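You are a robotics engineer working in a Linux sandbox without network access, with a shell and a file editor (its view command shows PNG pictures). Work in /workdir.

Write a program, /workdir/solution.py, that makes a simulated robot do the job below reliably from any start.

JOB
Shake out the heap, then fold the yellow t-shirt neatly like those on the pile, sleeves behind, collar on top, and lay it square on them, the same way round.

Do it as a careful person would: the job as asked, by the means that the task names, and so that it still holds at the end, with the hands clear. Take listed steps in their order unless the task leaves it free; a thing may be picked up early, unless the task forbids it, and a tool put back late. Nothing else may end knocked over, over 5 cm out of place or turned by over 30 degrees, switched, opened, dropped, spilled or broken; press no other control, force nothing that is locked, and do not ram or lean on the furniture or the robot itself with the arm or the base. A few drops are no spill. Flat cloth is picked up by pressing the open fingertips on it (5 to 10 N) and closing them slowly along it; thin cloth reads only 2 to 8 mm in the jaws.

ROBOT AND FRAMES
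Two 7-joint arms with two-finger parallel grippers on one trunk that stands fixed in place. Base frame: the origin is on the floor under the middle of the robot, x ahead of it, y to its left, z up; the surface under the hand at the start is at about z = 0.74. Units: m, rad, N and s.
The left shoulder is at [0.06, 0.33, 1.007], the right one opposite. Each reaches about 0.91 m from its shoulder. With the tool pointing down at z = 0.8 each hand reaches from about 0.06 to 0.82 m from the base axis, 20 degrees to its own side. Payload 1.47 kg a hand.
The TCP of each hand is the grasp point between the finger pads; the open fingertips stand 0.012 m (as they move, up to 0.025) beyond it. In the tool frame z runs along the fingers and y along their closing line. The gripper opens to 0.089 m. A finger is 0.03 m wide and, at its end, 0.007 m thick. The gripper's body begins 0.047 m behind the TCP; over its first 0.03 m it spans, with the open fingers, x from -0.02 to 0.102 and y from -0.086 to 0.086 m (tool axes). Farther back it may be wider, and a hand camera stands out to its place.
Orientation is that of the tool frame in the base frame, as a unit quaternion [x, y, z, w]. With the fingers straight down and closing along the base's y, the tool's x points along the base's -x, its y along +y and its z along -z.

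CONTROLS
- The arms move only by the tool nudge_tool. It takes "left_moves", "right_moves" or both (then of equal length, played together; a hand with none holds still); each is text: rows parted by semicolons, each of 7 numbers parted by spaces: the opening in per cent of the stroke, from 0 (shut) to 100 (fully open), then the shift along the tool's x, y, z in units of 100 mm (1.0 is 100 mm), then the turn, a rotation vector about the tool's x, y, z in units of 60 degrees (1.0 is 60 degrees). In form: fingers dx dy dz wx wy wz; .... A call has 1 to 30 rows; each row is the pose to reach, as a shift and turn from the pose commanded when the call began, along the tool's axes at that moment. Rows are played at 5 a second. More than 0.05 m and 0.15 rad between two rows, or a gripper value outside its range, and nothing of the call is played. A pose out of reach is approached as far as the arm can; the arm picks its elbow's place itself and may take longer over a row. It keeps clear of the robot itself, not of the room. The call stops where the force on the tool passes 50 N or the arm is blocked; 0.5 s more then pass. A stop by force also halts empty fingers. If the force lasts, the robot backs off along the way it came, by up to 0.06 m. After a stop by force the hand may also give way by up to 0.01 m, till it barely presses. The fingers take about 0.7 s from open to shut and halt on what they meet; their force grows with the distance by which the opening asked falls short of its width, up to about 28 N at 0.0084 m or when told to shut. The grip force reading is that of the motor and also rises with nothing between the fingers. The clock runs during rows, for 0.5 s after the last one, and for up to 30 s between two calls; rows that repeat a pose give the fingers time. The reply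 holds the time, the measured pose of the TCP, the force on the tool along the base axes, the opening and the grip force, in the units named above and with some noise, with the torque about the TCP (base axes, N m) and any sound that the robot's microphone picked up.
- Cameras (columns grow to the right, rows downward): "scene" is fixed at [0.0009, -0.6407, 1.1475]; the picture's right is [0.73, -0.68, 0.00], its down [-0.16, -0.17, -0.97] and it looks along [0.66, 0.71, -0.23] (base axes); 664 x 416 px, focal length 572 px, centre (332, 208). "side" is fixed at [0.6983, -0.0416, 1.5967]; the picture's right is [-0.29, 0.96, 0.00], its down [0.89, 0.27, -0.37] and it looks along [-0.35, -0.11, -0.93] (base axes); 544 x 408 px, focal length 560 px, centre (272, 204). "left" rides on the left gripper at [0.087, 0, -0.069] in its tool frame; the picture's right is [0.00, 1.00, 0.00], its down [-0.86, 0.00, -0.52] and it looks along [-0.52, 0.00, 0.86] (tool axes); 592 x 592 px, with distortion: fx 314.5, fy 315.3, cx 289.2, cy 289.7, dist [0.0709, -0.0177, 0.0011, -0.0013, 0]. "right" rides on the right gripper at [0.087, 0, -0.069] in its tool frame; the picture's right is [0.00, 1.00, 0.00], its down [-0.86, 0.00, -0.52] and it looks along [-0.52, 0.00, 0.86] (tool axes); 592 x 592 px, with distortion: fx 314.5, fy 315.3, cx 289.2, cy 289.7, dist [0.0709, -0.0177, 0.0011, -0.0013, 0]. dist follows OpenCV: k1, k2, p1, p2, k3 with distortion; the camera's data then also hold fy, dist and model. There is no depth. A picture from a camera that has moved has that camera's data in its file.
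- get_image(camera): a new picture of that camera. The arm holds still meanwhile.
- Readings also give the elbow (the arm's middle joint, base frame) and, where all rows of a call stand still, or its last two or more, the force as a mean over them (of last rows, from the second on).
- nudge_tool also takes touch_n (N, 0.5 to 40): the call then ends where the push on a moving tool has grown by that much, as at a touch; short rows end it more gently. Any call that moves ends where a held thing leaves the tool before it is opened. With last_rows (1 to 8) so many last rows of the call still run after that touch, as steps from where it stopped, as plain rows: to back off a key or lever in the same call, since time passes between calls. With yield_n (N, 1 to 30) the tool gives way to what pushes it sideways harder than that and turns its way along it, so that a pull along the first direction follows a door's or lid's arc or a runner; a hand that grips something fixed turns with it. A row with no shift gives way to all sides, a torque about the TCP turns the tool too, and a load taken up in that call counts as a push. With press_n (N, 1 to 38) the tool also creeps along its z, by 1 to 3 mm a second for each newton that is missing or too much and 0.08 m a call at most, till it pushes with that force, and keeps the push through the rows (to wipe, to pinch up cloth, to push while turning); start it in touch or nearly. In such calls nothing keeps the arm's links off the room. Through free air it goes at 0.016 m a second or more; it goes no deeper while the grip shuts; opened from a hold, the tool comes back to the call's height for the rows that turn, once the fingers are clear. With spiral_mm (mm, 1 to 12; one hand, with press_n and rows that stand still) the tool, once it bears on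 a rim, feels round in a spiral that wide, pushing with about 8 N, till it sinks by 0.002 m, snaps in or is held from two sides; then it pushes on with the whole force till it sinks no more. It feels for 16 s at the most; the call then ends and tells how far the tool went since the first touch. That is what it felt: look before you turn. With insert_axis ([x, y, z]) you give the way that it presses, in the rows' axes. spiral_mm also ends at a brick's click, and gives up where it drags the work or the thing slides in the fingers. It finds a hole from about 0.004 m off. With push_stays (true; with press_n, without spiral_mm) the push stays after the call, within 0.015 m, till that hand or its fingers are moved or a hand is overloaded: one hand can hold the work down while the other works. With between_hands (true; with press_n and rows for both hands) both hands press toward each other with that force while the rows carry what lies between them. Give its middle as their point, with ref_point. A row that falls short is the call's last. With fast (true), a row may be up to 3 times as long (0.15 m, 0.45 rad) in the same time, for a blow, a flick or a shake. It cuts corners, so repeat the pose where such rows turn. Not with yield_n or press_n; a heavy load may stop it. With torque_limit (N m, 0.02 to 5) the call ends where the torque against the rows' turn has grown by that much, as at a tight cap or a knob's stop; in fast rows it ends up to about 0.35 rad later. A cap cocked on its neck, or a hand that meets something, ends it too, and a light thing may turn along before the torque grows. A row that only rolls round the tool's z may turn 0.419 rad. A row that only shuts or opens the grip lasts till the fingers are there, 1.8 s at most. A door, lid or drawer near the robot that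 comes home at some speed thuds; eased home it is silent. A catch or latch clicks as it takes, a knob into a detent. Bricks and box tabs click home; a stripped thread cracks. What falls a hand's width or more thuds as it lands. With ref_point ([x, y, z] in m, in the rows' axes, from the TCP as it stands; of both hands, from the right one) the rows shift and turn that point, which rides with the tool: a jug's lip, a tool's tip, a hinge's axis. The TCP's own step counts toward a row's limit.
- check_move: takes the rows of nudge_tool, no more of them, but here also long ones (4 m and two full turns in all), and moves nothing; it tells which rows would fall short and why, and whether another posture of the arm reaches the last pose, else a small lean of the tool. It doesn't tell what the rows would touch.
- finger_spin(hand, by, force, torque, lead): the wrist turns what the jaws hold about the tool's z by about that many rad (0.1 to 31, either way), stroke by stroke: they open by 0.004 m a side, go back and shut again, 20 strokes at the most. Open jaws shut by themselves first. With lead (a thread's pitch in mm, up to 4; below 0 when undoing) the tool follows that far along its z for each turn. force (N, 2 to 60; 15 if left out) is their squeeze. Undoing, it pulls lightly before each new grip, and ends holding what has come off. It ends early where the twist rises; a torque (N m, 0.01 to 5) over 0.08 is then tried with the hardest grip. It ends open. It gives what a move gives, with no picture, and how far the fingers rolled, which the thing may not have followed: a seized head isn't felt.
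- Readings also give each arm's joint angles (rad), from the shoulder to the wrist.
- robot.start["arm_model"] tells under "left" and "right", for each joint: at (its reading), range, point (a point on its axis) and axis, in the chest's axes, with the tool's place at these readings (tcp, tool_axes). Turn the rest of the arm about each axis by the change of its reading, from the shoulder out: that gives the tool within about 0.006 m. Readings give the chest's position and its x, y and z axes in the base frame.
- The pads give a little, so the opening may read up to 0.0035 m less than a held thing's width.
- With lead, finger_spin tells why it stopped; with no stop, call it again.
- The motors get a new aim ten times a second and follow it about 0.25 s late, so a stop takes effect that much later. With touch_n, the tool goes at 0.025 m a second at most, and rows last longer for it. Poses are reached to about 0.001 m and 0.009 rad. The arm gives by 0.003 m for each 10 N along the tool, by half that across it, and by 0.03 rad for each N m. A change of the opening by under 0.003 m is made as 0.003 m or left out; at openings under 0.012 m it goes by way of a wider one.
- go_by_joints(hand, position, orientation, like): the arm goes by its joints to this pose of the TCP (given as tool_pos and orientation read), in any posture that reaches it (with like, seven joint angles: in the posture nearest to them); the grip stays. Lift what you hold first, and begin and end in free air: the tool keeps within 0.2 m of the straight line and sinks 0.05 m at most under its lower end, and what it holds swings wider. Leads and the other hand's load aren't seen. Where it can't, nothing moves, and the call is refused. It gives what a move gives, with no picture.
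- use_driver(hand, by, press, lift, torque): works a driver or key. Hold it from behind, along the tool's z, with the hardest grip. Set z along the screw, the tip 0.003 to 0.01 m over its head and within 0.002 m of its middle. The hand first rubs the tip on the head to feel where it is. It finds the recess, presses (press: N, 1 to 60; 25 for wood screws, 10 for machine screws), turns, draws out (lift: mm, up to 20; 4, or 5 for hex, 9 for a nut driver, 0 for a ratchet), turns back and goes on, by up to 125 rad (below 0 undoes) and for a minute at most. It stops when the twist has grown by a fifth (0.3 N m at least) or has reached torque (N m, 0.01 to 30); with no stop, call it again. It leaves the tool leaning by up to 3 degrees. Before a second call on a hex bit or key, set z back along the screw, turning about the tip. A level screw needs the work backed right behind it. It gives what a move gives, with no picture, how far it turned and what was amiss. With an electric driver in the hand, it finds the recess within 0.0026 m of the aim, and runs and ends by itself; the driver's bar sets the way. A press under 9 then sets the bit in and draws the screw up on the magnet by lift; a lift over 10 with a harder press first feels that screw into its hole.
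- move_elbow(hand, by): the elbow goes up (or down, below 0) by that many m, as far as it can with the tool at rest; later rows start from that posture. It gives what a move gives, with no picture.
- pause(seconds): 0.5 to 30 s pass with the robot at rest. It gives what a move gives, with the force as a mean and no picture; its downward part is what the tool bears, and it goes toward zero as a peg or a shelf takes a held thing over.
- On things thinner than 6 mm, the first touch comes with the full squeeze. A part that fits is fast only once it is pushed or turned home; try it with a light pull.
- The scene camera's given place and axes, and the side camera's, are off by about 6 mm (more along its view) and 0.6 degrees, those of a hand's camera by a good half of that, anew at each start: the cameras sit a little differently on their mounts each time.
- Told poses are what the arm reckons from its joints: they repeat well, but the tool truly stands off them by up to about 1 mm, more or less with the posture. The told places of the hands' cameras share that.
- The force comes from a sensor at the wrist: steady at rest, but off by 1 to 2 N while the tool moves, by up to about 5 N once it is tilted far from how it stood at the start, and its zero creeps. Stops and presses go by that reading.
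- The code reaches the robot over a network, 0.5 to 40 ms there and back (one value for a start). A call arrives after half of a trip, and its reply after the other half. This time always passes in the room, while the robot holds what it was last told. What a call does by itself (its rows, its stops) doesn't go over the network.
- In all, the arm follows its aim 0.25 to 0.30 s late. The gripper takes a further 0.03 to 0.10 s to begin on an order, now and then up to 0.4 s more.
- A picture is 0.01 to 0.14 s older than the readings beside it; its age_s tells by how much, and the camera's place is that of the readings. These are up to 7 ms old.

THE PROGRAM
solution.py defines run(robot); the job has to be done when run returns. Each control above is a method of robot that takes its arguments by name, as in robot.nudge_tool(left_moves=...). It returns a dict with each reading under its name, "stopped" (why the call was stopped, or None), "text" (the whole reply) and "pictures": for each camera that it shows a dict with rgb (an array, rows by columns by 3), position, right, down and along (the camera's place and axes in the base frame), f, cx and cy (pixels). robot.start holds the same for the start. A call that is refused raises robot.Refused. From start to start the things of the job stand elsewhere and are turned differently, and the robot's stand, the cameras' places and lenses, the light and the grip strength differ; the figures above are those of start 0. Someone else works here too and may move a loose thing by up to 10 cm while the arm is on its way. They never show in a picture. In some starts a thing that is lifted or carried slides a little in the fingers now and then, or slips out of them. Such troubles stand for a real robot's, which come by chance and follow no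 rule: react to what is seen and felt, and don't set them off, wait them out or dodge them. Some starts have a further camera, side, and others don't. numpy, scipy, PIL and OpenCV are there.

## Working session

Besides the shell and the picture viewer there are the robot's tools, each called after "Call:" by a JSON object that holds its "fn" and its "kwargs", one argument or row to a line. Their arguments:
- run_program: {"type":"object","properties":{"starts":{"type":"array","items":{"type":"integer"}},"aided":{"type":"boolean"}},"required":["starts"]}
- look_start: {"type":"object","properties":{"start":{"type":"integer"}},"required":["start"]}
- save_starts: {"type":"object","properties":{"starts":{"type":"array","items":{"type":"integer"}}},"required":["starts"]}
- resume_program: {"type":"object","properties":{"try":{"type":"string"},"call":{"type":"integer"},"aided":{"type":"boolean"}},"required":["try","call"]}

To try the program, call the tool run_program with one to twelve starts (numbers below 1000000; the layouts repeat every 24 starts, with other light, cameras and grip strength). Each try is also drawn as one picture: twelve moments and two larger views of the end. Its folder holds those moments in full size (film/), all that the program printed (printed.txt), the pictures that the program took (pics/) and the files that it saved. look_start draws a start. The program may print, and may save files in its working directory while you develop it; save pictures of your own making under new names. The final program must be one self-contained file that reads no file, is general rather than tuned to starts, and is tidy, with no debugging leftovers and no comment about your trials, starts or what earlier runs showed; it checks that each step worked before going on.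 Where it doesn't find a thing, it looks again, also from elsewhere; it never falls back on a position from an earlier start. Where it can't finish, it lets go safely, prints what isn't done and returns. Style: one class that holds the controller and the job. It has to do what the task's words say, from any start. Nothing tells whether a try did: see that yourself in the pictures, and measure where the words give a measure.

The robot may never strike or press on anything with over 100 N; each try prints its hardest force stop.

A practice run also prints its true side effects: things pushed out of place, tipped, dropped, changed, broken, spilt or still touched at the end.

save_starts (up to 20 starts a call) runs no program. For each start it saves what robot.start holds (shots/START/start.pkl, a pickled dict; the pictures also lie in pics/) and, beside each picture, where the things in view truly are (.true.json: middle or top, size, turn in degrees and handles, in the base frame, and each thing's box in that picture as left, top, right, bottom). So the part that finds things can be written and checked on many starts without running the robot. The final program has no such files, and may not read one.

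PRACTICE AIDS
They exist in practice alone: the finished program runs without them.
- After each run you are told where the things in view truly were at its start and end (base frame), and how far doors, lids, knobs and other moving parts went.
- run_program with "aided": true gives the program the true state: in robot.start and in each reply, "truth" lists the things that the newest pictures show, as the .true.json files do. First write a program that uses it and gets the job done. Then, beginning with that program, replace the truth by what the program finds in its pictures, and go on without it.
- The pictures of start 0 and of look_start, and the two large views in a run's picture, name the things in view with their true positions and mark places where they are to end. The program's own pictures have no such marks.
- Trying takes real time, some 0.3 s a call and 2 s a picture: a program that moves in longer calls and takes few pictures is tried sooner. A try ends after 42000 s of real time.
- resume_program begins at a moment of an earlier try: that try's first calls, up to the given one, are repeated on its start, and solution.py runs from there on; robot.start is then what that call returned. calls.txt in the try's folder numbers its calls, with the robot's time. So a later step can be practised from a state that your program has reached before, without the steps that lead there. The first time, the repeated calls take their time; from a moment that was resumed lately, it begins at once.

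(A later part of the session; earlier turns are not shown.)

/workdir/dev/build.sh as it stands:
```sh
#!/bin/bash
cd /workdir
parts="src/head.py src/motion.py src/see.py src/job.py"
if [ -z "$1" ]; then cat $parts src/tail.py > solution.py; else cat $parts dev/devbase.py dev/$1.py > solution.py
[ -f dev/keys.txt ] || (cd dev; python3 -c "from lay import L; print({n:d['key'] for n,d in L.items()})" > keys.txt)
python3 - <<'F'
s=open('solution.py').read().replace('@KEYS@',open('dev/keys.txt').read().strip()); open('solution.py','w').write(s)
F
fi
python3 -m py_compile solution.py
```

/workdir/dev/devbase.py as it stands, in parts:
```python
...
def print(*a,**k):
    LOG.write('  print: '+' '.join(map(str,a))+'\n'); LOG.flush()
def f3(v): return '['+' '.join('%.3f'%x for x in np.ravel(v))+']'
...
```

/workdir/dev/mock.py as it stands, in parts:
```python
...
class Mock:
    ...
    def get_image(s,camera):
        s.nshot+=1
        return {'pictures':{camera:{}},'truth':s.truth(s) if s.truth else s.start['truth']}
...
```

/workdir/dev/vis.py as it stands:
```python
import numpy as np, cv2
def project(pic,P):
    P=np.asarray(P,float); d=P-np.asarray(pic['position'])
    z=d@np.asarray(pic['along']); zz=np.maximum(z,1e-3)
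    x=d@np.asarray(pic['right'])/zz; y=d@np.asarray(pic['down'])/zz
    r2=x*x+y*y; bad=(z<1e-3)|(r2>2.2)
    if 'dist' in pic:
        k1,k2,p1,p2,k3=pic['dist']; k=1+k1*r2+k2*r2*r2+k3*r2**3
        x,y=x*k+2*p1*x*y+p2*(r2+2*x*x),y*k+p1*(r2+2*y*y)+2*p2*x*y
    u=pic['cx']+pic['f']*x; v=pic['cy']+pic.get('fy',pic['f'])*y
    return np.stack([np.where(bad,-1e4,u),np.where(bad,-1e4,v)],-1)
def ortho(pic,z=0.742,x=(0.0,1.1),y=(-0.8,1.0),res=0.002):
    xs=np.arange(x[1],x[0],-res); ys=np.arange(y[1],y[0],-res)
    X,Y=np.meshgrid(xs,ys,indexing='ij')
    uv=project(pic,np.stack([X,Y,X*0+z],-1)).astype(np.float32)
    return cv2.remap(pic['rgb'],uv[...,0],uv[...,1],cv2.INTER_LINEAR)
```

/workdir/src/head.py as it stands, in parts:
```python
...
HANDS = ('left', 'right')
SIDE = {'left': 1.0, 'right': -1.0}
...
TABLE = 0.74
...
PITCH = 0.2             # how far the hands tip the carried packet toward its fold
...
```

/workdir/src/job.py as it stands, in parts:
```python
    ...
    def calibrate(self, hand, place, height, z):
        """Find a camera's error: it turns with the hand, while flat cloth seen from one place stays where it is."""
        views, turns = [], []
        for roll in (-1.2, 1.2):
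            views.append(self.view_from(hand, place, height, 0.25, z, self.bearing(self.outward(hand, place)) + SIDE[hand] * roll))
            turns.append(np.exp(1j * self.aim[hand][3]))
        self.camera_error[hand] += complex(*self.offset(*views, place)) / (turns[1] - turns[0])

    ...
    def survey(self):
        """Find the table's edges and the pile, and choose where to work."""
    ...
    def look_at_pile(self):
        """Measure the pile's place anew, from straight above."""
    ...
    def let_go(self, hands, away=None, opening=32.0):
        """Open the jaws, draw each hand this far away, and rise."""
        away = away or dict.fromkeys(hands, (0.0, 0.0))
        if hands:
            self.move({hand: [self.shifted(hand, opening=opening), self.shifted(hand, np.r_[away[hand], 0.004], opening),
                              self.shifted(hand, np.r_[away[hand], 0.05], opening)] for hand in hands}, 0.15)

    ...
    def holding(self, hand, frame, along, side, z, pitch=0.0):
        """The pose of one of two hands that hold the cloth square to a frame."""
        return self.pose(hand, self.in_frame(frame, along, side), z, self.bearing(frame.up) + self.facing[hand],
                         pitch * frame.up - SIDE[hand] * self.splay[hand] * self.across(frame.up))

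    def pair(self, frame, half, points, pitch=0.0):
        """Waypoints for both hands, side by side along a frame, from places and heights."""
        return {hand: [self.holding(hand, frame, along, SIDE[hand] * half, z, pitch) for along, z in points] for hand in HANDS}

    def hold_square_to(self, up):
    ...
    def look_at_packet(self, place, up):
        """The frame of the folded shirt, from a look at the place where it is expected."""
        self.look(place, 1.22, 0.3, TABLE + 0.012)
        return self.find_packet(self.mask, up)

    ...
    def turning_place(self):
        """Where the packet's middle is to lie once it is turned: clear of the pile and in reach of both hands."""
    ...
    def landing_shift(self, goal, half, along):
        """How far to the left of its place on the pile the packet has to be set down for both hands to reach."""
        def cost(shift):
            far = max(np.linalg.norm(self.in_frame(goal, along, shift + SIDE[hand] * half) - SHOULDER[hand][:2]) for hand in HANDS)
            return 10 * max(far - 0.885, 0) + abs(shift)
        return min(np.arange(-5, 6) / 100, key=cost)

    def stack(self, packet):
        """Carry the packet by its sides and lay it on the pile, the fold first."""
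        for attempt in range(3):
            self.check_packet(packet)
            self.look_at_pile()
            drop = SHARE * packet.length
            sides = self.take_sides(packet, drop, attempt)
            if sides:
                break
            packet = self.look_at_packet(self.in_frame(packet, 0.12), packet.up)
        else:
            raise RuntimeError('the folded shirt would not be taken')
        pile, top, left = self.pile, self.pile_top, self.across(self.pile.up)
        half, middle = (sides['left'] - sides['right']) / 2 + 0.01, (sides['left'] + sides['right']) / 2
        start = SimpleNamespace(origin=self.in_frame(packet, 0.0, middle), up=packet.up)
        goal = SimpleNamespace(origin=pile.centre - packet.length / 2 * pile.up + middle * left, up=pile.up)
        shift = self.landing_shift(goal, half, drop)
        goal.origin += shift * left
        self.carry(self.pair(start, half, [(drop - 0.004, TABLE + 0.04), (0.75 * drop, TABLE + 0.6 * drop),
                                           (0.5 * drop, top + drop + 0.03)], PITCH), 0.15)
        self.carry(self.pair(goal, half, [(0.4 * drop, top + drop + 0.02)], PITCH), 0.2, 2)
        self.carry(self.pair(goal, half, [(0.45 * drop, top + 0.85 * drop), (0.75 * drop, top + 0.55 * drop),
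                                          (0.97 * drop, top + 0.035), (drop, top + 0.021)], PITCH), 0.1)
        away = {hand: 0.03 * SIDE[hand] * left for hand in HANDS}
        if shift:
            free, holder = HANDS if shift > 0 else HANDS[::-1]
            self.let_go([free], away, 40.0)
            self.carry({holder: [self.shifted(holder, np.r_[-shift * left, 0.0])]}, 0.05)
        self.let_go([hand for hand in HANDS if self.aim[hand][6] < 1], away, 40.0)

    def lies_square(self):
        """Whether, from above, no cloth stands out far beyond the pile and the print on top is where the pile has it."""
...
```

```bash
cd /workdir && cat src/see.py; cat dev/ev.py; ls dev runs | head -150
```

```text
    # ---- sight ----

    @staticmethod
    def to_cells(points):
        return (np.asarray(points, float) - ORIGIN) / CELL

    @staticmethod
    def disc(radius):
        return cv2.getStructuringElement(cv2.MORPH_ELLIPSE, (2 * round(radius / CELL) + 1,) * 2)

    def sample(self, layer, points):
        """The values of a plan view's layer at places on the table."""
        cells = np.rint(self.to_cells(points)).astype(int)
        return layer[np.clip(cells[..., 0], 0, GRID[0] - 1), np.clip(cells[..., 1], 0, GRID[1] - 1)]

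    @staticmethod
    def places(mask):
        return ORIGIN + CELL * np.argwhere(mask)

    @staticmethod
    def outline(mask):
        contours, _ = cv2.findContours(mask.astype(np.uint8), cv2.RETR_EXTERNAL, cv2.CHAIN_APPROX_NONE)
        points = ORIGIN + CELL * max(contours, key=len)[:, 0, ::-1]
        return points if cv2.contourArea(points.astype(np.float32), True) > 0 else points[::-1]

    @staticmethod
    def blobs(mask, least_area):
        """The connected parts of a mask, the largest first."""
        count, labels, stats, _ = cv2.connectedComponentsWithStats(mask.astype(np.uint8))
        order = sorted(range(1, count), key=lambda label: -stats[label, cv2.CC_STAT_AREA])
        return [labels == label for label in order if stats[label, cv2.CC_STAT_AREA] * CELL ** 2 >= least_area]

    def plan(self, picture, z):
        """A picture drawn onto the level z: its colours, what is in sight, and where cloth and print are."""
        x, y = np.meshgrid(*(ORIGIN[i] + CELL * np.arange(GRID[i]) for i in (0, 1)), indexing='ij')
        rays = np.stack([x, y, np.full(GRID, z)], -1) - picture['position']
        depth = np.maximum(rays @ picture['along'], 1e-3)
        a, b = (np.clip(rays @ picture[axis] / depth, -1.2, 1.2) for axis in ('right', 'down'))
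        k1, k2, p1, p2, k3 = picture.get('dist', np.zeros(5))
        r2 = a * a + b * b
        gain = 1 + r2 * (k1 + r2 * (k2 + r2 * k3))
        u = picture['cx'] + picture['f'] * (a * gain + 2 * p1 * a * b + p2 * (r2 + 2 * a * a))
        v = picture['cy'] + picture.get('fy', picture['f']) * (b * gain + p1 * (r2 + 2 * b * b) + 2 * p2 * a * b)
        u, v = u.astype(np.float32), v.astype(np.float32)
        free = np.zeros(picture['rgb'].shape[:2], np.uint8)
        cv2.fillPoly(free, [np.int32(np.array(WINDOW) * free.shape[::-1])], 1)
        seen = cv2.remap(free, u, v, cv2.INTER_NEAREST) > 0
        raw = cv2.remap(cv2.GaussianBlur(picture['rgb'], (0, 0), 0.6), u, v, cv2.INTER_LINEAR).astype(np.float32)
        top = seen & (x > self.near_edge + 0.005) & (y < self.left_edge - 0.005) & (x < FAR_EDGE)

        plain = raw[top & (raw[..., 2] > 0.65 * raw[..., 1]) & (raw.max(-1) < 170) & (raw.max(-1) > 40)]
        cast = np.median(plain / plain.mean(1, keepdims=True), axis=0) if len(plain) > 500 else np.ones(3)
        red, green, blue = np.moveaxis(raw / cast, -1, 0)
        light = (red + green) / 2
        tint = light - blue
        yellow = top & (tint > np.interp(light, [30, 100], [16, 26])) & (green > 0.7 * red) & (red > 0.85 * green)
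        white = max(np.percentile(light[yellow], 99.5), 212) if yellow.any() else 255
        glaring = np.maximum(tint, -4) / 26 + (light - white + 42) / 30 > 1
        reds = (red - green > 16) & (green - blue < 0.6 * (red - green) + 8) & (light > 50)
        blues = (blue - red > 10) & (light > 50)
        near = [cv2.blur(np.float32(part), (15, 15)) > 0.1 for part in (reds, blues)]
        printed = cv2.morphologyEx(np.uint8((reds | blues) & near[0] & near[1] & top), cv2.MORPH_CLOSE, self.disc(0.012))
        printed = cv2.morphologyEx(printed, cv2.MORPH_OPEN, self.disc(0.004)) > 0
        cloth = cv2.morphologyEx(np.uint8((yellow | glaring | printed) & top), cv2.MORPH_OPEN, self.disc(0.002))
        cloth |= cv2.dilate(cloth, self.disc(0.004)) & (light > 0.8 * white) & top
        cloth = cv2.morphologyEx(cloth, cv2.MORPH_CLOSE, self.disc(0.004))
        contours, _ = cv2.findContours(cloth, cv2.RETR_EXTERNAL, cv2.CHAIN_APPROX_SIMPLE)
        cv2.drawContours(cloth, contours, -1, 1, -1)
        return SimpleNamespace(grey=raw.mean(-1), seen=seen, top=top, cloth=cloth > 0, yellow=yellow & top,
                               printed=printed, eye=np.array(picture['position']))

    def table_edge(self, view, start, direction):
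        """Going from a place along an axis, where the table top ends or passes out of sight."""
        bare = view.seen & (cv2.dilate(np.uint8(cv2.morphologyEx(np.uint8(view.cloth), cv2.MORPH_OPEN, self.disc(0.008))
                                                & cv2.dilate(np.uint8(view.yellow), self.disc(0.01))), self.disc(0.016)) == 0)
        steps = np.arange(0.0, 0.7, CELL)
        band = start + steps[:, None, None] * direction + np.arange(-0.15, 0.15, CELL)[:, None] * self.across(direction)
        grey = np.ma.array(np.log(self.sample(view.grey, band) + 15), mask=~self.sample(bare, band))
        change = grey[2:] - grey[:-2]
        strength = np.where(change.count(1) > 40, np.abs(np.ma.median(change, axis=1).filled(0)), 0)
        ends = (strength > 0.13) | ~self.sample(view.seen, start + steps[2:, None] * direction)
        return start + steps[np.argmax(np.r_[ends, True]) + 1] * direction

    def extent(self, mask, start, direction, offsets, share=50):
        """How far a mask runs from a line across the direction: a percentile over rays."""
        steps = np.arange(0.0, 0.6, CELL / 2)
        rays = start + steps[:, None, None] * direction + np.asarray(offsets)[:, None] * self.across(direction)
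        return np.percentile(steps[np.argmin(self.sample(mask, rays), axis=0)], share)

    def find_pile(self, view):
        """The folded shirts in a view: middle, way to the collar, width and length, and the print's middle."""
        found = []
        for patch in self.blobs(view.printed, 0.004):
            middle, sides, degrees = cv2.minAreaRect(self.places(patch).astype(np.float32))
            if min(sides) < 0.7 * max(sides):
                continue
            middle = np.array(middle)
            ways = [self.heading(np.radians(degrees + 90 * quarter)) for quarter in range(4)]
            rays = np.linspace(-0.03, 0.03, 13)
            up = -min(ways, key=lambda way: self.extent(view.cloth, middle, way, rays, 30))
            for _ in range(2):
                edges = [[self.extent(view.cloth, middle + along * up, side * self.across(up), [0.0])
                          for along in np.linspace(-0.03, 0.11, 15)] for side in (1, -1)]
                slopes = [side * (edge[i + 7] - edge[i]) / 0.07 for side, edge in zip((1, -1), edges) for i in range(8)]
                up = self.heading(self.bearing(up) + np.clip(np.median(slopes), -0.06, 0.06))
            left, right = np.percentile(edges, 30, axis=1)
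            fold = self.extent(view.cloth, middle, -up, rays, 30)
            collar = self.extent(view.cloth, middle, up, np.linspace(-0.065, 0.065, 27), 85)
            width, length = 2 * min(left, right) + min(abs(left - right), 0.004), fold + collar
            centre = middle + (collar - fold) / 2 * up
            rim = centre + [sign * (length / 2 + 0.008) * up + side * (width / 2 + 0.008) * self.across(up)
                            for sign in (1, -1) for side in (1, -1)]
            if 0.14 < width < 0.26 and width < length < 0.3 and self.sample(view.top, rim).all():
                found.append(SimpleNamespace(centre=centre, up=up, width=width, length=length, mark=middle))
        return found

    def pile_corners(self, margin=0.0):
        pile = self.pile
        return np.array([pile.centre + along * (pile.length / 2 + margin) * pile.up
                         + side * (pile.width / 2 + margin) * self.across(pile.up)
                         for along, side in ((1, 1), (-1, 1), (-1, -1), (1, -1))])

    def pile_distance(self, points):
        """How far places are from the pile's side; below 0 inside it."""
        pile = self.pile
        beyond = (np.abs((np.asarray(points) - pile.centre) @ np.c_[pile.up, self.across(pile.up)])
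                  - [pile.length / 2 + 0.008, pile.width / 2 + 0.008])
        return np.linalg.norm(np.maximum(beyond, 0), axis=-1) + np.minimum(beyond.max(-1), 0)

    def find_shirt(self, view):
        """The loose shirt in a view, as a mask, and whether all of it is in sight."""
        corners = self.pile_corners(0.014)
        shadow = view.eye[:2] + (corners - view.eye[:2]) * (view.eye[2] - TABLE) / (view.eye[2] - self.pile_top)
        hull = cv2.convexHull(np.int32(self.to_cells(np.r_[corners, shadow])[:, ::-1]))
        rest = np.uint8(view.cloth)
        cv2.fillConvexPoly(rest, hull, 0)
        rest = cv2.morphologyEx(rest, cv2.MORPH_OPEN, self.disc(0.002))
        unseen = cv2.dilate(np.uint8(~view.seen), self.disc(0.004)) > 0
        for mask in self.blobs(rest, 0.018):
            if view.yellow[mask].mean() > 0.15 and self.places(mask)[:, 1].mean() > self.pile.centre[1] - 0.1:
                return mask, (mask & unseen).sum() <= 20
        return None, False

    def corners(self, mask):
        """The sharp outer corners of an outline: place, way out and sharpness of each."""
        points = self.outline(mask)
        ahead, behind = np.roll(points, -12, 0) - points, points - np.roll(points, 12, 0)
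        turn = np.arctan2(behind[:, 0] * ahead[:, 1] - behind[:, 1] * ahead[:, 0], (behind * ahead).sum(1))
        peaks = (turn > 0.45) & (turn >= np.max([np.roll(turn, shift) for shift in range(-7, 8)], axis=0))
        return [SimpleNamespace(place=points[i], out=self.unit(self.unit(behind[i]) - self.unit(ahead[i])), turn=turn[i])
                for i in np.flatnonzero(peaks)]

    @staticmethod
    def in_frame(frame, along, side=0.0):
        """Places given along the shirt and to its left."""
        left = np.array([-frame.up[1], frame.up[0]])
        return frame.origin + np.multiply.outer(along, frame.up) + np.multiply.outer(side, left)

    def to_frame(self, frame, points):
        return (np.asarray(points) - frame.origin) @ np.c_[frame.up, self.across(frame.up)]

    def find_hem(self, mask):
        """The frame at the middle of the hem: a straight edge, square to two long straight sides."""
        best, found = 0.8, None
        for first, second in itertools.permutations(self.corners(mask), 2):
            half = np.linalg.norm(second.place - first.place) / 2
            if not 0.13 < half < 0.185:
                continue
            frame = SimpleNamespace(origin=(first.place + second.place) / 2, half=half,
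                                    up=self.across(self.unit(second.place - first.place)))
            along, side = np.linspace(0.02, 0.14, 15), np.linspace(-1, 1, 15) * (half - 0.025)
            inside = self.sample(mask, self.in_frame(frame, *np.meshgrid(along, side))).mean()
            outside = [self.sample(mask, self.in_frame(frame, *places)).mean() for places in
                       ((np.full(15, -0.022), side), (along, half + 0.028), (along, -half - 0.028))]
            score = inside - max(outside) - 2 * abs(half - 0.158)
            if score > best:
                best, found = score, frame
        return found

    def square_up(self, mask, frame, start, end):
        """The frame set midway between the cloth's sides, as they run from start to end, and on its near edge."""
        along = np.linspace(start, end, 21)
        left, right = (np.array([self.extent(mask, place, side * self.across(frame.up), [0.0])
                                 for place in self.in_frame(frame, along)]) for side in (1, -1))
        slope, offset = np.polyfit(along, (left - right) / 2, 1)
        half = np.median(left + right) / 2
        middle = self.in_frame(frame, along[10], offset + slope * along[10])
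        up = self.heading(self.bearing(frame.up) + np.arctan(slope))
        rays = np.linspace(-0.7, 0.7, 21) * half
        back, ahead = self.extent(mask, middle, -up, rays), self.extent(mask, middle, up, rays, 90)
        return SimpleNamespace(origin=middle - back * up, up=up, half=half, length=back + ahead)

    def farthest(self, mask, frame, way):
        """The point of the outline that lies farthest this way, both in a frame."""
        points = self.to_frame(frame, self.outline(mask))
        return points[np.argmax(points @ way)]

    def find_print(self, view, mask):
        """The middle of the print on some cloth, and how well it fills its rectangle, which creases spoil; 0 where none shows."""
        for patch in self.blobs(view.printed & mask, 0.004):
            points = self.places(patch)
            sides = np.array(cv2.minAreaRect(points.astype(np.float32))[1])
            return points.mean(0), len(points) / np.prod(sides / CELL + 1)
        return None, 0.0

    def find_packet(self, mask, up):
        """The frame at the middle of the folded shirt's fold; its collar is expected about this way."""
        middle, _, degrees = cv2.minAreaRect(self.places(mask).astype(np.float32))
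        middle = np.array(middle)
        mark, squareness = self.find_print(self.view, mask)
        if squareness:
            up = 0.02 * up + middle - mark
        up = max((self.heading(np.radians(degrees + 90 * quarter)) for quarter in range(4)), key=lambda way: way @ up)
        return self.square_up(mask, SimpleNamespace(origin=middle, up=up), -0.08, 0.06)

    def offset(self, first, second, place):
        """How far the cloth round a place is shifted in the second view against the first."""
        shared = cv2.erode(np.uint8(first.top & second.top), self.disc(0.03)) > 0
        rim = cv2.morphologyEx(np.uint8(first.cloth), cv2.MORPH_GRADIENT, self.disc(0.024)) > 0
        points = self.places(shared & rim)
        points = points[np.linalg.norm(points - place, axis=1) < 0.3]
        cloth = self.sample(first.cloth, points)
        shifts = CELL * np.array(list(itertools.product(range(-13, 14), repeat=2)))
        misfit = [(self.sample(second.cloth, points + shift) != cloth).sum() + 300 * np.linalg.norm(shift) for shift in shifts]
        return shifts[np.argmin(misfit)]
# ev.py run [starts]: end states of clean runs, in the frame of the pile as seen just before
import sys,glob,re,json; sys.path.insert(0,'/workdir/dev')
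import numpy as np, cv2
from vis import ortho; from mont import mont
from types import SimpleNamespace as NS
src=''.join(open('/workdir/src/%s.py'%n).read() for n in('head','motion','see','job')); G={}; exec(src,G)
S=G['ShirtFolder']; CELL=G['CELL']; px=440
def pic(f):
    p={k:(np.array(v) if isinstance(v,list) else v) for k,v in json.load(open(f)).items()}; p['rgb']=cv2.imread(f[:-4]+'png')[:,:,::-1].copy(); return p
run=sys.argv[1]; ims=[]
for n in sys.argv[2:] or sorted((re.findall(r'\d+$',d)[0] for d in glob.glob(f'/workdir/runs/{run}_*')),key=int):
    fs=sorted(glob.glob(f'/workdir/runs/{run}_start{n}/pics/*_right.json')); a,b=pic(fs[-2]),pic(fs[-1])
    s=S.__new__(S); s.near_edge,s.left_edge=0.2,1.0
    ps=s.find_pile(s.plan(a,0.782))
    if not ps: print(n,'no pile'); continue
    s.pile=P=min(ps,key=lambda p:np.linalg.norm(p.centre-a['position'][:2])); c=P.centre; ang=np.degrees(s.bearing(P.up))
    v=s.plan(b,0.795); m=[k for k in s.blobs(v.cloth,0.018) if s.sample(k,c)][0]; F=NS(origin=c,up=P.up)
    o=s.to_frame(F,s.outline(m)); mark,sq=s.find_print(v,m); mk=s.to_frame(F,mark)-s.to_frame(F,P.mark)
    pts=s.places(v.printed&m); deg=cv2.minAreaRect(pts.astype(np.float32))[2]
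    print(n,'pics',len(fs),'beyond nominal: collar %.3f fold %.3f left %.3f right %.3f'%(o[:,0].max()-.1145,-o[:,0].min()-.1145,o[:,1].max()-.0945,-o[:,1].min()-.0945),'print off %.3f %.3f fill %.2f ang %.0f'%(*mk,sq,(deg-ang+45)%90-45))
    R=0.22; res=0.3/px; o=ortho(b,0.795,(c[0]-R,c[0]+R),(c[1]-R,c[1]+R),res)[:,:,::-1].copy(); h=o.shape[0]/2
    M=cv2.getRotationMatrix2D((h,h),-ang,1); M[:,2]+=px/2-h; o=cv2.warpAffine(o,M,(px,px),flags=cv2.INTER_CUBIC)
    g=cv2.cvtColor(o,cv2.COLOR_BGR2LAB); g[...,0]=cv2.createCLAHE(1.5,(3,3)).apply(g[...,0]); o=cv2.cvtColor(g,cv2.COLOR_LAB2BGR)
    w,h=0.0945/res,0.1145/res; cv2.rectangle(o,(int(px/2-w),int(px/2-h)),(int(px/2+w),int(px/2+h)),(0,0,255),1)
    cv2.putText(o,n,(5,14),0,0.5,(0,0,255),1); ims.append(o)
mont(ims,'/workdir/v/m.png',4,px)
dev:
base.py
build.sh
c1.py
c2.py
c3.py
clean_026.py
devbase.py
e1.py
e10.py
e11.py
e12.py
e13.py
e14.py
e15.py
e16.py
e2.py
e3.py
e4.py
e5.py
e6.py
e7.py
e8.py
e9.py
ev.py
ev2.py
f1.py
f2.py
f3.py
f4.py
fake.py
g1.py
hang.py
hang2.py
job_021.py
job_022.py
job_023.py
job_024.py
job_flip.py
job_hump.py
job_mirror.py
job_old.py
keys.txt
kin.py
lay.py
log.txt
mock.py
mont.py
o1.py
off.py
p1.py
p2.py
p3.py
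p4.py
p5.py
pl.py
pt.py
q1.py
q2.py
q3.py
q4.py
sc.py
see_flip.py
seq.py
st.py
st2.py
sv.py
t1.py
t2.py
t3.py
vis.py
z1.py
z2.py

runs:
003_start0
004_start0
005_start0
005_start11
005_start7
006_start0
006_start1
006_start10
006_start12
006_start4
006_start8
007_start0
008_start0
008_start1
008_start10
008_start12
008_start4
008_start8
009_start0
009_start1
009_start12
009_start13
009_start14
009_start16
009_start2
009_start20
009_start3
009_start5
009_start8
009_start9
010_start0
010_start1
010_start10
010_start12
010_start13
010_start14
010_start2
010_start3
010_start4
010_start5
010_start8
010_start9
011_start0
011_start12
011_start4
011_start8
012_start0
012_start1
012_start10
012_start12
012_start13
012_start14
012_start2
012_start3
012_start4
012_start5
012_start8
012_start9
013_start0
013_start1
013_start10
013_start12
013_start13
013_start14
013_start2
013_start3
013_start4
013_start5
013_start8
013_start9
014_start0
014_start12
014_start5
014_start8
015_start24
```

```bash
cd /workdir && ls runs/027_start228 runs/027_start228/film runs/027_start228/pics | head -100; sed -n '140,200p' runs/027_start228/calls.txt | cut -c1-200; cat dev/devbase.py dev/e14.py dev/e15.py dev/e16.py
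```

```text
runs/027_start228:
calls.txt
film
film.png
pics
printed.txt
solution.py

runs/027_start228/film:
00_0s.png
01_21s.png
02_39s.png
03_69s.png
04_91s.png
05_108s.png
06_139s.png
07_166s.png
08_197s.png
09_234s.png
10_277s.png
11_312s.png

runs/027_start228/pics:
000_left.json
000_left.png
000_right.json
000_right.png
000_scene.json
000_scene.png
000_side.json
000_side.png
005_left.json
005_left.png
006_right.json
006_right.png
011_right.json
011_right.png
015_right.json
015_right.png
019_right.json
019_right.png
024_left.json
024_left.png
046_left.json
046_left.png
050_left.json
050_left.png
053_left.json
053_left.png
076_left.json
076_left.png
079_left.json
079_left.png
095_left.json
095_left.png
098_left.json
098_left.png
111_left.json
111_left.png
126_left.json
126_left.png
139_left.json
139_left.png
155_left.json
155_left.png
172_left.json
172_left.png
177_right.json
177_right.png
196_right.json
196_right.png
140 268.0 s go_by_joints
141 269.9 s nudge_tool
142 270.0 s get_image
143 272.7 s go_by_joints
144 274.8 s go_by_joints
145 276.7 s nudge_tool
146 276.7 s get_image
147 278.5 s go_by_joints
148 280.8 s go_by_joints
149 281.5 s nudge_tool
150 283.5 s nudge_tool
151 284.8 s nudge_tool
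152 286.2 s nudge_tool
153 289.4 s nudge_tool
154 291.7 s nudge_tool
155 295.1 s nudge_tool
156 297.8 s nudge_tool
157 299.8 s nudge_tool
158 301.1 s nudge_tool
159 303.2 s nudge_tool
160 306.1 s go_by_joints
161 308.7 s go_by_joints
162 309.9 s nudge_tool
163 309.9 s get_image
164 311.4 s go_by_joints
165 312.2 s nudge_tool

import pickle, time, sys, traceback
LOG=open('log.txt','a')
def print(*a,**k):
    LOG.write('  print: '+' '.join(map(str,a))+'\n'); LOG.flush()
def f3(v): return '['+' '.join('%.3f'%x for x in np.ravel(v))+']'
class Spy:
    def __init__(s,robot):
        s.r=robot; s.start=robot.start; s.Refused=robot.Refused; s.n=0; s.t=robot.start.get('t',0); s.t0=time.time(); s.last=robot.start; s.truth=robot.start.get('truth'); s.tag=''
    def log(s,*a): LOG.write('[%d %.1f|%.0f] '%(s.n,s.t,time.time()-s.t0)+' '.join(map(str,a))+'\n'); LOG.flush()
    def note(s,name,r,kw):
        s.n+=1; s.t=r.get('t',s.t); s.last=r
        hs=[h for h in HANDS if kw.get(h+'_moves') or kw.get('hand')==h] or HANDS
        s.log('  .',name[:5],len((kw.get('left_moves') or kw.get('right_moves') or '').split(';')),{k:v for k,v in kw.items() if 'moves' not in k} or '',
              *['%s%s F%s g%.4f/%.0f q(%s)'%(h[0].upper(),f3(r[h+'_tool_pos']),r[h+'_force'],r[h+'_finger_gap'],r[h+'_grip_force'],' '.join('%.1f'%x for x in r[h+'_joint angles'])) for h in hs])
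        for l in r['text'].split('\n'):
            if not l.startswith(('left_','right_','t:','chest','left joints','right joints')): s.log('  >>',l[:230])
        return r
    def nudge_tool(s,**kw): return s.note('nudge',s.r.nudge_tool(**kw),kw)
    def pause(s,**kw): return s.note('pause',s.r.pause(**kw),kw)
    def __getattr__(s,name):
        def call(**kw):
            try: r=getattr(s.r,name)(**kw)
            except s.Refused as e: s.n+=1; s.log('  >> refused',name,kw.get('hand'),str(e)[:200]); raise
            return s.note(name,r,{k:(f3(v) if isinstance(v,list) else v) for k,v in kw.items() if k not in('orientation','position')})
        return call
    def get_image(s,camera):
        r=s.r.get_image(camera=camera); s.n+=1; s.truth=r.get('truth')
        t=[q for q in s.truth or [] if 'painting' in q['name']]
        s.log('  pic',camera,s.tag,*([f3(t[0]['own_corners']),f3(t[0]['neck']),t[0]['lies_open'],t[0]['top_z'],f3(np.array(t[0]['corners'])[:,:2])] if t else []),*([f3([*q['centre'],q['yaw']]) for q in s.truth or [] if 'folded' in q['name']] if s.tag in('pile','end','slid') else []))
        p={k:v for k,v in r['pictures'][camera].items() if k!='rgb'}
        pickle.dump({'pic':p,'cam':camera,'tag':s.tag,'n':s.n,'jpg':cv2.imencode('.png',r['pictures'][camera]['rgb'])[1],'state':{k:v for k,v in s.last.items() if k not in('pictures','arm_model')},'truth':s.truth},open('shot_%03d_%s_%s.pkl'%(s.n,camera,s.tag),'wb'))
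        return r
def run(robot):
    spy=Spy(robot)
    try: Dev(spy).work()
    except Exception as e:
        traceback.print_exc(file=LOG); sys.stdout.write('ERR '+repr(e)[:200]+'\n')
    spy.log('end'); LOG.flush()
KEYS=@KEYS@
class Dev(ShirtFolder):
    def picture(s,hand):
        f=sys._getframe(1); names=[]
        while f: names.append(f.f_code.co_name); f=f.f_back
        for key,tag in (('overview','over'),('calibrate','cal'),('look_at_pile','pile'),('spread','lay'),('fold_side','side'),('bring_in_reach','moved'),('turn_round','turned'),('stack','again'),('look_at_packet','half'),('fold_half','side'),('lies_square','end'),('work','end')):
            if key in names: s.robot.tag=tag; break
        return super().picture(hand)
    def survey(s):
        r=super().survey(); print(s.near_edge,s.left_edge,s.pile,s.area); return r
    def shake_by_corners(s,pairs,misses):
        r=super().shake_by_corners(pairs,misses); print('corners',len(pairs),misses,r); return r
    def shake_by_hem(s,shirt,spots):
        r=super().shake_by_hem(shirt,spots); print('hem',shirt,spots,r); return r
    def landing_shift(s,*a):
        r=super().landing_shift(*a); print('shift',r); return r
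    def find_print(s,*a):
        r=super().find_print(*a); print('print',r); return r
    def unevenness(s,shirt):
        r=super().unevenness(shirt); print('lay',shirt,r); return r
    def folding_place(s,strip):
        r=super().folding_place(strip); print('place',strip,r); return r
    def take_shoulders(s,strip):
        print('shoulders',strip); return super().take_shoulders(strip)
    def shoulder_grip(s,hand,strip,attempt):
        g=super().shoulder_grip(hand,strip,attempt)
        if sys._getframe(1).f_code.co_name=='<genexpr>': return g
        print('sgrip',hand,attempt,'spot',f3(s.to_frame(strip,g.spot)),'lean %.2f turn %.2f dist %.2f'%(g.pose[4:6]@s.across(g.line),s.bearing(g.line)-s.bearing(strip.up),np.linalg.norm(g.spot-SHOULDER[hand][:2])),'inward' if s.splay[hand]>.2 else ''); return g
    def find_packet(s,mask,up):
        r=super().find_packet(mask,up); print('packet',r); return r
    def take_sides(s,*a):
        print('sides',a); return super().take_sides(*a)
    def lies_square(s):
        r=super().lies_square(); print('square',r); return r
    def work(s):
        super().work()
        print(s.camera_error,s.pile); s.robot.tag='end'; s.robot.get_image(camera='scene')
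KEYS=@KEYS@
PLAN={0:(.5,.2,.04,0,'end'),3:(.5,.4,.045,.015,None),8:(.57,.2,.04,.015,'end'),9:(.57,.4,.045,0,'shake_by_hem'),11:(.5,.2,.045,0,None),12:(.57,.3,.04,0,None),
      17:(.5,.4,.04,0,'end'),18:(.57,.4,.04,.015,None),19:(.57,.2,.045,.015,'shake_by_corners'),21:(.57,.2,.045,0,'end'),22:(.5,.2,.04,.015,None),23:(.57,.4,.04,0,'shake_by_hem')}
class Dev(ShirtFolder):
    def picture(s,hand):
        f=sys._getframe(1); names=[]
        while f: names.append(f.f_code.co_name); f=f.f_back
        for key,tag in (('overview','over'),('calibrate','cal'),('look_at_pile','pile'),('spread','lay'),('fold_side','side'),('bring_in_reach','moved'),('turn_round','turned'),('stack','again'),('look_at_packet','half'),('fold_half','side'),('lies_square','end'),('work','end')):
            if key in names: s.robot.tag=tag; break
        return super().picture(hand)
    def survey(s):
        r=super().survey(); print(s.near_edge,s.left_edge,s.pile,s.area)
        n=min(KEYS,key=lambda n:np.linalg.norm(np.array(KEYS[n])-s.pile.centre)); s.force=None
        if n in PLAN and s.robot.start.get('truth'):
            *v,s.force=PLAN[n]; globals().update(zip(('SHARE','PITCH','CATCH','BACK'),v)); print('layout',n,PLAN[n])
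        return r
    def carry(s,ways,speed=0.22,dwell=0):
        f=sys._getframe(1).f_code.co_name; g=sys._getframe(2).f_code.co_name
        if s.force==g and f=='shake':
            s.force=None; h='left'; s.move({h:s.shifted(h,opening=40.0)},dwell=3); s.aim[h][6]=0.0; s.move({h:s.shifted(h)},dwell=3); print('FORCED slip')
        if f=='stack' and speed==0.1: s.robot.tag='hang'; s.robot.get_image(camera='scene')
        return super().carry(ways,speed,dwell)
    def spread(s,place):
        s.rounds=getattr(s,'rounds',0)+1
        if s.rounds>2 and s.robot.start.get('truth'): raise LookupError('dev limit')
        return super().spread(place)
    def shake_by_corners(s,pairs,misses):
        r=super().shake_by_corners(pairs,misses); print('corners',len(pairs),misses,r); return r
    def shake_by_hem(s,shirt,spots):
        r=super().shake_by_hem(shirt,spots); print('hem',shirt,spots,r); return r
    def landing_shift(s,*a):
        r=super().landing_shift(*a); print('shift',r); return r
    def unevenness(s,shirt):
        r=super().unevenness(shirt); print('lay',shirt,r); return r
    def folding_place(s,strip):
        r=super().folding_place(strip); print('place',strip,r); return r
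    def take_shoulders(s,strip):
        print('shoulders',strip); return super().take_shoulders(strip)
    def shoulder_grip(s,hand,strip,attempt):
        g=super().shoulder_grip(hand,strip,attempt)
        print('sgrip',hand,attempt,'spot',f3(s.to_frame(strip,g.spot)),'lean %.2f turn %.2f dist %.2f'%(g.pose[4:6]@s.across(g.line),s.bearing(g.line)-s.bearing(strip.up),np.linalg.norm(g.spot-SHOULDER[hand][:2])),'inward' if s.splay[hand]>.2 else ''); return g
    def find_packet(s,mask,up):
        r=super().find_packet(mask,up); print('packet',r); return r
    def take_sides(s,*a):
        print('sides',a); return super().take_sides(*a)
    def lies_square(s):
        r=super().lies_square(); print('square',r); s.robot.get_image(camera='scene')
        if s.force=='end': s.force=None; print('FORCED'); return False
        return r
    def work(s):
        super().work()
        print(s.camera_error,s.pile); s.robot.tag='end'; s.robot.get_image(camera='scene')
KEYS=@KEYS@
class Dev(ShirtFolder):
    def work(s):
        s.travel({h:s.parked(h) for h in HANDS})
        sw=s.swing
        s.swing=lambda h,p: False
        print(s.travel({'left':s.viewpoint('left',(0.5,0.1),1.3,0.5),'right':s.parked('right')},2))
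        print(s.travel({'left':s.pose('left',(0.6,0.1),0.95,1.8,opening=50.0)}))
        s.swing=sw
        s.travel({h:s.parked(h) for h in HANDS})
        print(s.travel({'left':s.pose('left',(0.687,-0.083),0.9,-0.1,opening=50.0),'right':s.pose('right',(0.58,-0.1),0.9,0.2,opening=50.0)}))
        print(s.travel({'right':s.parked('right'),'left':s.viewpoint('left',(0.5,0.1),1.3,0.5)},2))
        print(s.travel({h:s.parked(h) for h in HANDS}))
```

```bash
cd /workdir && python3 dev/ev.py 027 228 && cp v/m.png v/a228.png; ls runs | grep -E "^02[0-9]_" | tr '\n' ' '; cat dev/lay.py | head -40
```

```text
228 pics 7 beyond nominal: collar 0.006 fold 0.002 left 0.024 right 0.004 print off 0.024 0.007 fill 0.82 ang 2
020_start97 021_start120 021_start121 021_start122 021_start123 021_start125 021_start128 021_start130 021_start132 021_start133 021_start134 021_start139 021_start140 022_start146 022_start147 022_start148 022_start150 022_start151 022_start152 022_start154 022_start156 022_start159 022_start160 022_start163 022_start166 023_start168 023_start171 023_start176 023_start177 023_start179 023_start180 023_start185 023_start186 023_start187 023_start189 023_start190 023_start191 024_start192 024_start195 024_start200 024_start201 024_start203 024_start204 024_start209 024_start210 024_start211 024_start213 024_start214 024_start215 025_start192 026_start216 026_start217 026_start218 026_start219 026_start220 026_start221 026_start222 026_start223 026_start224 026_start225 026_start226 026_start227 027_start228 027_start229 027_start230 027_start231 027_start232 027_start233 027_start234 027_start235 027_start236 027_start237 027_start238 027_start239 import json,glob,pickle,numpy as np
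L={}
for n in range(24):
    th={}
    for f in sorted(glob.glob(f'/workdir/shots/{n}/pics/*.true.json')):
        for t in json.load(open(f))['things']: th[(t['name'],tuple(t['centre']))]=t
    st=pickle.load(open(f'/workdir/shots/{n}/start.pkl','rb'))
    T=list(th.values())
    p=sorted([t for t in T if 'folded' in t['name']],key=lambda t:-t['centre'][2]); h=[t for t in T if 'painting' in t['name']]
    L[n]=dict(pile=p,heap=h,key=st['left_tool_pos'],other=[t for t in T if 'shirt' not in t['name']])
if __name__=='__main__':
    for n,d in L.items():
        p=d['pile'][0]; h=d['heap'][0]; c=np.array(p['centre'][:2]); a=np.radians(p['yaw']+90); u=np.array([np.cos(a),np.sin(a)])
        far=c+u*0.115; near=c-u*0.115; v=np.array([-u[1],u[0]])
        print(n,'pile',p['centre'][:2],round(p['yaw']+90),'heap',h['centre'][:2],'Rfar %.2f Rnear %.2f | Lfar %.2f Lnear %.2f'%(np.linalg.norm(far-[0.06,-0.33]),np.linalg.norm(near-[0.06,-0.33]),np.linalg.norm(far+v*0.08-[0.06,0.33]),np.linalg.norm(near+v*0.08-[0.06,0.33])),d['key'])
```

View /workdir/v/a228.png

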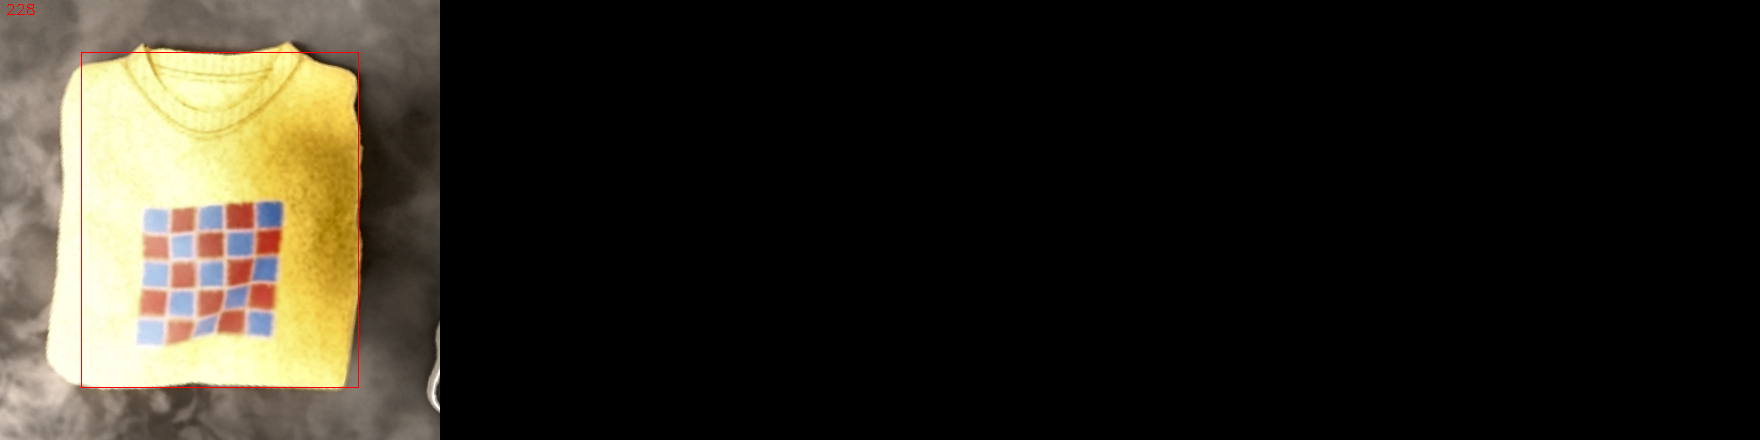

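```bash
cd /workdir/dev && python3 lay.py | cut -c1-130
```

```text
0 pile [0.646, -0.321] -9 heap [0.581, -0.052] Rfar 0.70 Rnear 0.47 | Lfar 0.92 Lnear 0.74 [0.3832, 0.0826, 1.0666]
1 pile [0.613, -0.133] -17 heap [0.463, 0.067] Rfar 0.68 Rnear 0.50 | Lfar 0.80 Lnear 0.58 [0.4379, 0.3295, 1.0164]
2 pile [0.654, 0.011] -24 heap [0.519, 0.293] Rfar 0.76 Rnear 0.62 | Lfar 0.79 Lnear 0.56 [0.4155, 0.4876, 1.0185]
3 pile [0.655, -0.157] -3 heap [0.518, 0.137] Rfar 0.73 Rnear 0.51 | Lfar 0.82 Lnear 0.63 [0.3674, 0.2824, 1.0992]
4 pile [0.505, -0.189] 1 heap [0.56, 0.101] Rfar 0.58 Rnear 0.36 | Lfar 0.71 Lnear 0.55 [0.4444, 0.2339, 1.0374]
5 pile [0.713, -0.182] -17 heap [0.483, 0.07] Rfar 0.77 Rnear 0.57 | Lfar 0.92 Lnear 0.69 [0.3868, 0.2535, 1.0582]
6 pile [0.713, -0.176] -2 heap [0.581, 0.128] Rfar 0.78 Rnear 0.56 | Lfar 0.88 Lnear 0.69 [0.38, 0.2641, 1.0958]
7 pile [0.655, -0.275] -2 heap [0.461, -0.027] Rfar 0.71 Rnear 0.48 | Lfar 0.89 Lnear 0.71 [0.3684, 0.1323, 1.1017]
8 pile [0.538, 0.064] 21 heap [0.565, 0.36] Rfar 0.73 Rnear 0.51 | Lfar 0.58 Lnear 0.41 [0.4396, 0.4669, 1.0177]
9 pile [0.559, -0.308] 15 heap [0.579, -0.049] Rfar 0.61 Rnear 0.39 | Lfar 0.79 Lnear 0.70 [0.3748, 0.1136, 1.0854]
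10 pile [0.602, 0.001] -10 heap [0.463, 0.297] Rfar 0.73 Rnear 0.55 | Lfar 0.72 Lnear 0.50 [0.4188, 0.4854, 1.0467]
11 pile [0.59, -0.236] 17 heap [0.529, -0.003] Rfar 0.65 Rnear 0.42 | Lfar 0.77 Lnear 0.66 [0.439, 0.147, 1.0521]
12 pile [0.642, -0.446] 17 heap [0.63, -0.202] Rfar 0.70 Rnear 0.50 | Lfar 0.94 Lnear 0.86 [0.4617, 0.0353, 0.9824]
13 pile [0.592, -0.341] -15 heap [0.56, -0.118] Rfar 0.64 Rnear 0.42 | Lfar 0.91 Lnear 0.72 [0.3806, 0.0924, 1.0923]Traceback (most recent call last):
  File "/workdir/dev/lay.py", line 13, in <module>
    p=d['pile'][0]; h=d['heap'][0]; c=np.array(p['centre'][:2]); a=np.radians(p['yaw']+90); u=np.array([np.cos(a),np.sin(a)])
      ~~~~~~~~~^^^
IndexError: list index out of range
```

```bash
cd /workdir && cp -r src src_026 && python3 - <<'F'
s=open('src/job.py').read()
s=s.replace('''    def pair(self, frame, half, points, pitch=0.0):
        """Waypoints for both hands, side by side along a frame, from places and heights."""
        return {hand: [self.holding(hand, frame, along, SIDE[hand] * half, z, pitch) for along, z in points] for hand in HANDS}
''','''    def pair(self, frame, half, points, pitch=0.0, drift=0.0):
        """Waypoints for both hands, side by side along a frame or drifting to its left, from places and heights."""
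        return {hand: [self.holding(hand, frame, along, SIDE[hand] * half + drift * along, z, pitch) for along, z in points]
                for hand in HANDS}
''')
s=s.replace('''        goal.origin += shift * left
''','')
s=s.replace('''[(0.4 * drop, top + drop + 0.02)], PITCH), 0.2, 2)''','''[(0.4 * drop, top + drop + 0.02)], PITCH, shift / drop), 0.2, 2)''')
s=s.replace('''(drop, top + 0.021)], PITCH), 0.1)''','''(drop, top + 0.021)], PITCH, shift / drop), 0.1)''')
s=s.replace('''"""How far to the left of its place on the pile the packet has to be set down for both hands to reach."""''','''"""How far to the left of its place on the pile the packet's held part has to be set down for both hands to reach."""''')
open('src/job.py','w').write(s)
e=open('dev/e14.py').read()
e=e[:e.index('    def work(s):')]+'''    def let_go(s,hands,*a,**k):
        st=sys._getframe(1).f_code.co_name=='stack'
        if st: print('release',hands,{h:f3(s.aim[h]) for h in HANDS}); s.robot.tag='rel'; s.robot.get_image(camera='scene')
        return super().let_go(hands,*a,**k)
    def work(s):
        s.survey(); s.calibrate('right', s.pile.centre, 1.2, s.pile_top); s.look_at_pile()
        g=s.turning_place(); s.calibrate('left',g.origin,1.3,TABLE+0.012)
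        p=s.look_at_packet(g.origin+[0.02,0],g.up)
        s.stack(p); s.lies_square()
'''
open('dev/e17.py','w').write(e)
F
diff src_026/job.py src/job.py; bash dev/build.sh e17; for r in 024_start204 023_start180; do grep -n get_image runs/$r/calls.txt | tail -8; done
```

```text
217,219c217,220
<     def pair(self, frame, half, points, pitch=0.0):
<         """Waypoints for both hands, side by side along a frame, from places and heights."""
<         return {hand: [self.holding(hand, frame, along, SIDE[hand] * half, z, pitch) for along, z in points] for hand in HANDS}
---
>     def pair(self, frame, half, points, pitch=0.0, drift=0.0):
>         """Waypoints for both hands, side by side along a frame or drifting to its left, from places and heights."""
>         return {hand: [self.holding(hand, frame, along, SIDE[hand] * half + drift * along, z, pitch) for along, z in points]
>                 for hand in HANDS}
572c573
<         """How far to the left of its place on the pile the packet has to be set down for both hands to reach."""
---
>         """How far to the left of its place on the pile the packet's held part has to be set down for both hands to reach."""
595d595
<         goal.origin += shift * left
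598c598
<         self.carry(self.pair(goal, half, [(0.4 * drop, top + drop + 0.02)], PITCH), 0.2, 2)
---
>         self.carry(self.pair(goal, half, [(0.4 * drop, top + drop + 0.02)], PITCH, shift / drop), 0.2, 2)
600c600
<                                           (0.97 * drop, top + 0.035), (drop, top + 0.021)], PITCH), 0.1)
---
>                                           (0.97 * drop, top + 0.035), (drop, top + 0.021)], PITCH, shift / drop), 0.1)
108:108 208.8 s get_image
122:122 239.5 s get_image
137:137 265.6 s get_image
141:141 272.1 s get_image
151:151 290.5 s get_image
159:159 304.1 s get_image
160:160 304.2 s get_image
163:163 306.3 s get_image
84:84 162.3 s get_image
97:97 187.6 s get_image
108:108 203.7 s get_image
122:122 233.2 s get_image
137:137 257.2 s get_image
141:141 263.9 s get_image
156:156 293.4 s get_image
159:159 297.1 s get_image
```

Call:
{"fn": "resume_program", "kwargs": {
  "try": "027_start228",
  "call": 142
}}

```text
start 228: the program ran to its end; ended at 345 s after 48 calls; force stops 0; side effects: none; picture: runs/028_start228/film.png
truly, at the start (base frame, m): yellow painting t-shirt middle [0.63, -0.202, 0.772], its own corners (two of the hem, then the upper outer ends) [[0.706, -0.224, 0.741], [0.635, -0.207, 0.741], [0.617, -0.092, 0.741], [0.656, -0.293, 0.741]], the middle of its top edge [0.559, -0.152, 0.745], 20% lying open; folded yellow t-shirt middle [0.642, -0.446, 0.771], turned -73.0 degrees; folded yellow t-shirt middle [0.651, -0.435, 0.75], turned -76.0 degrees
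truly, at the end (base frame, m): yellow painting t-shirt middle [0.634, -0.444, 0.795], its own corners (two of the hem, then the upper outer ends) [[0.692, -0.408, 0.795], [0.705, -0.474, 0.797], [0.649, -0.469, 0.793], [0.628, -0.412, 0.793]], the middle of its top edge [0.753, -0.414, 0.784], 30% lying open; folded yellow t-shirt middle [0.642, -0.446, 0.771], turned -73.0 degrees; folded yellow t-shirt middle [0.651, -0.435, 0.75], turned -76.0 degrees; white wavy ring middle [0.59, -0.668, 0.745], turned -38.0 degrees
```

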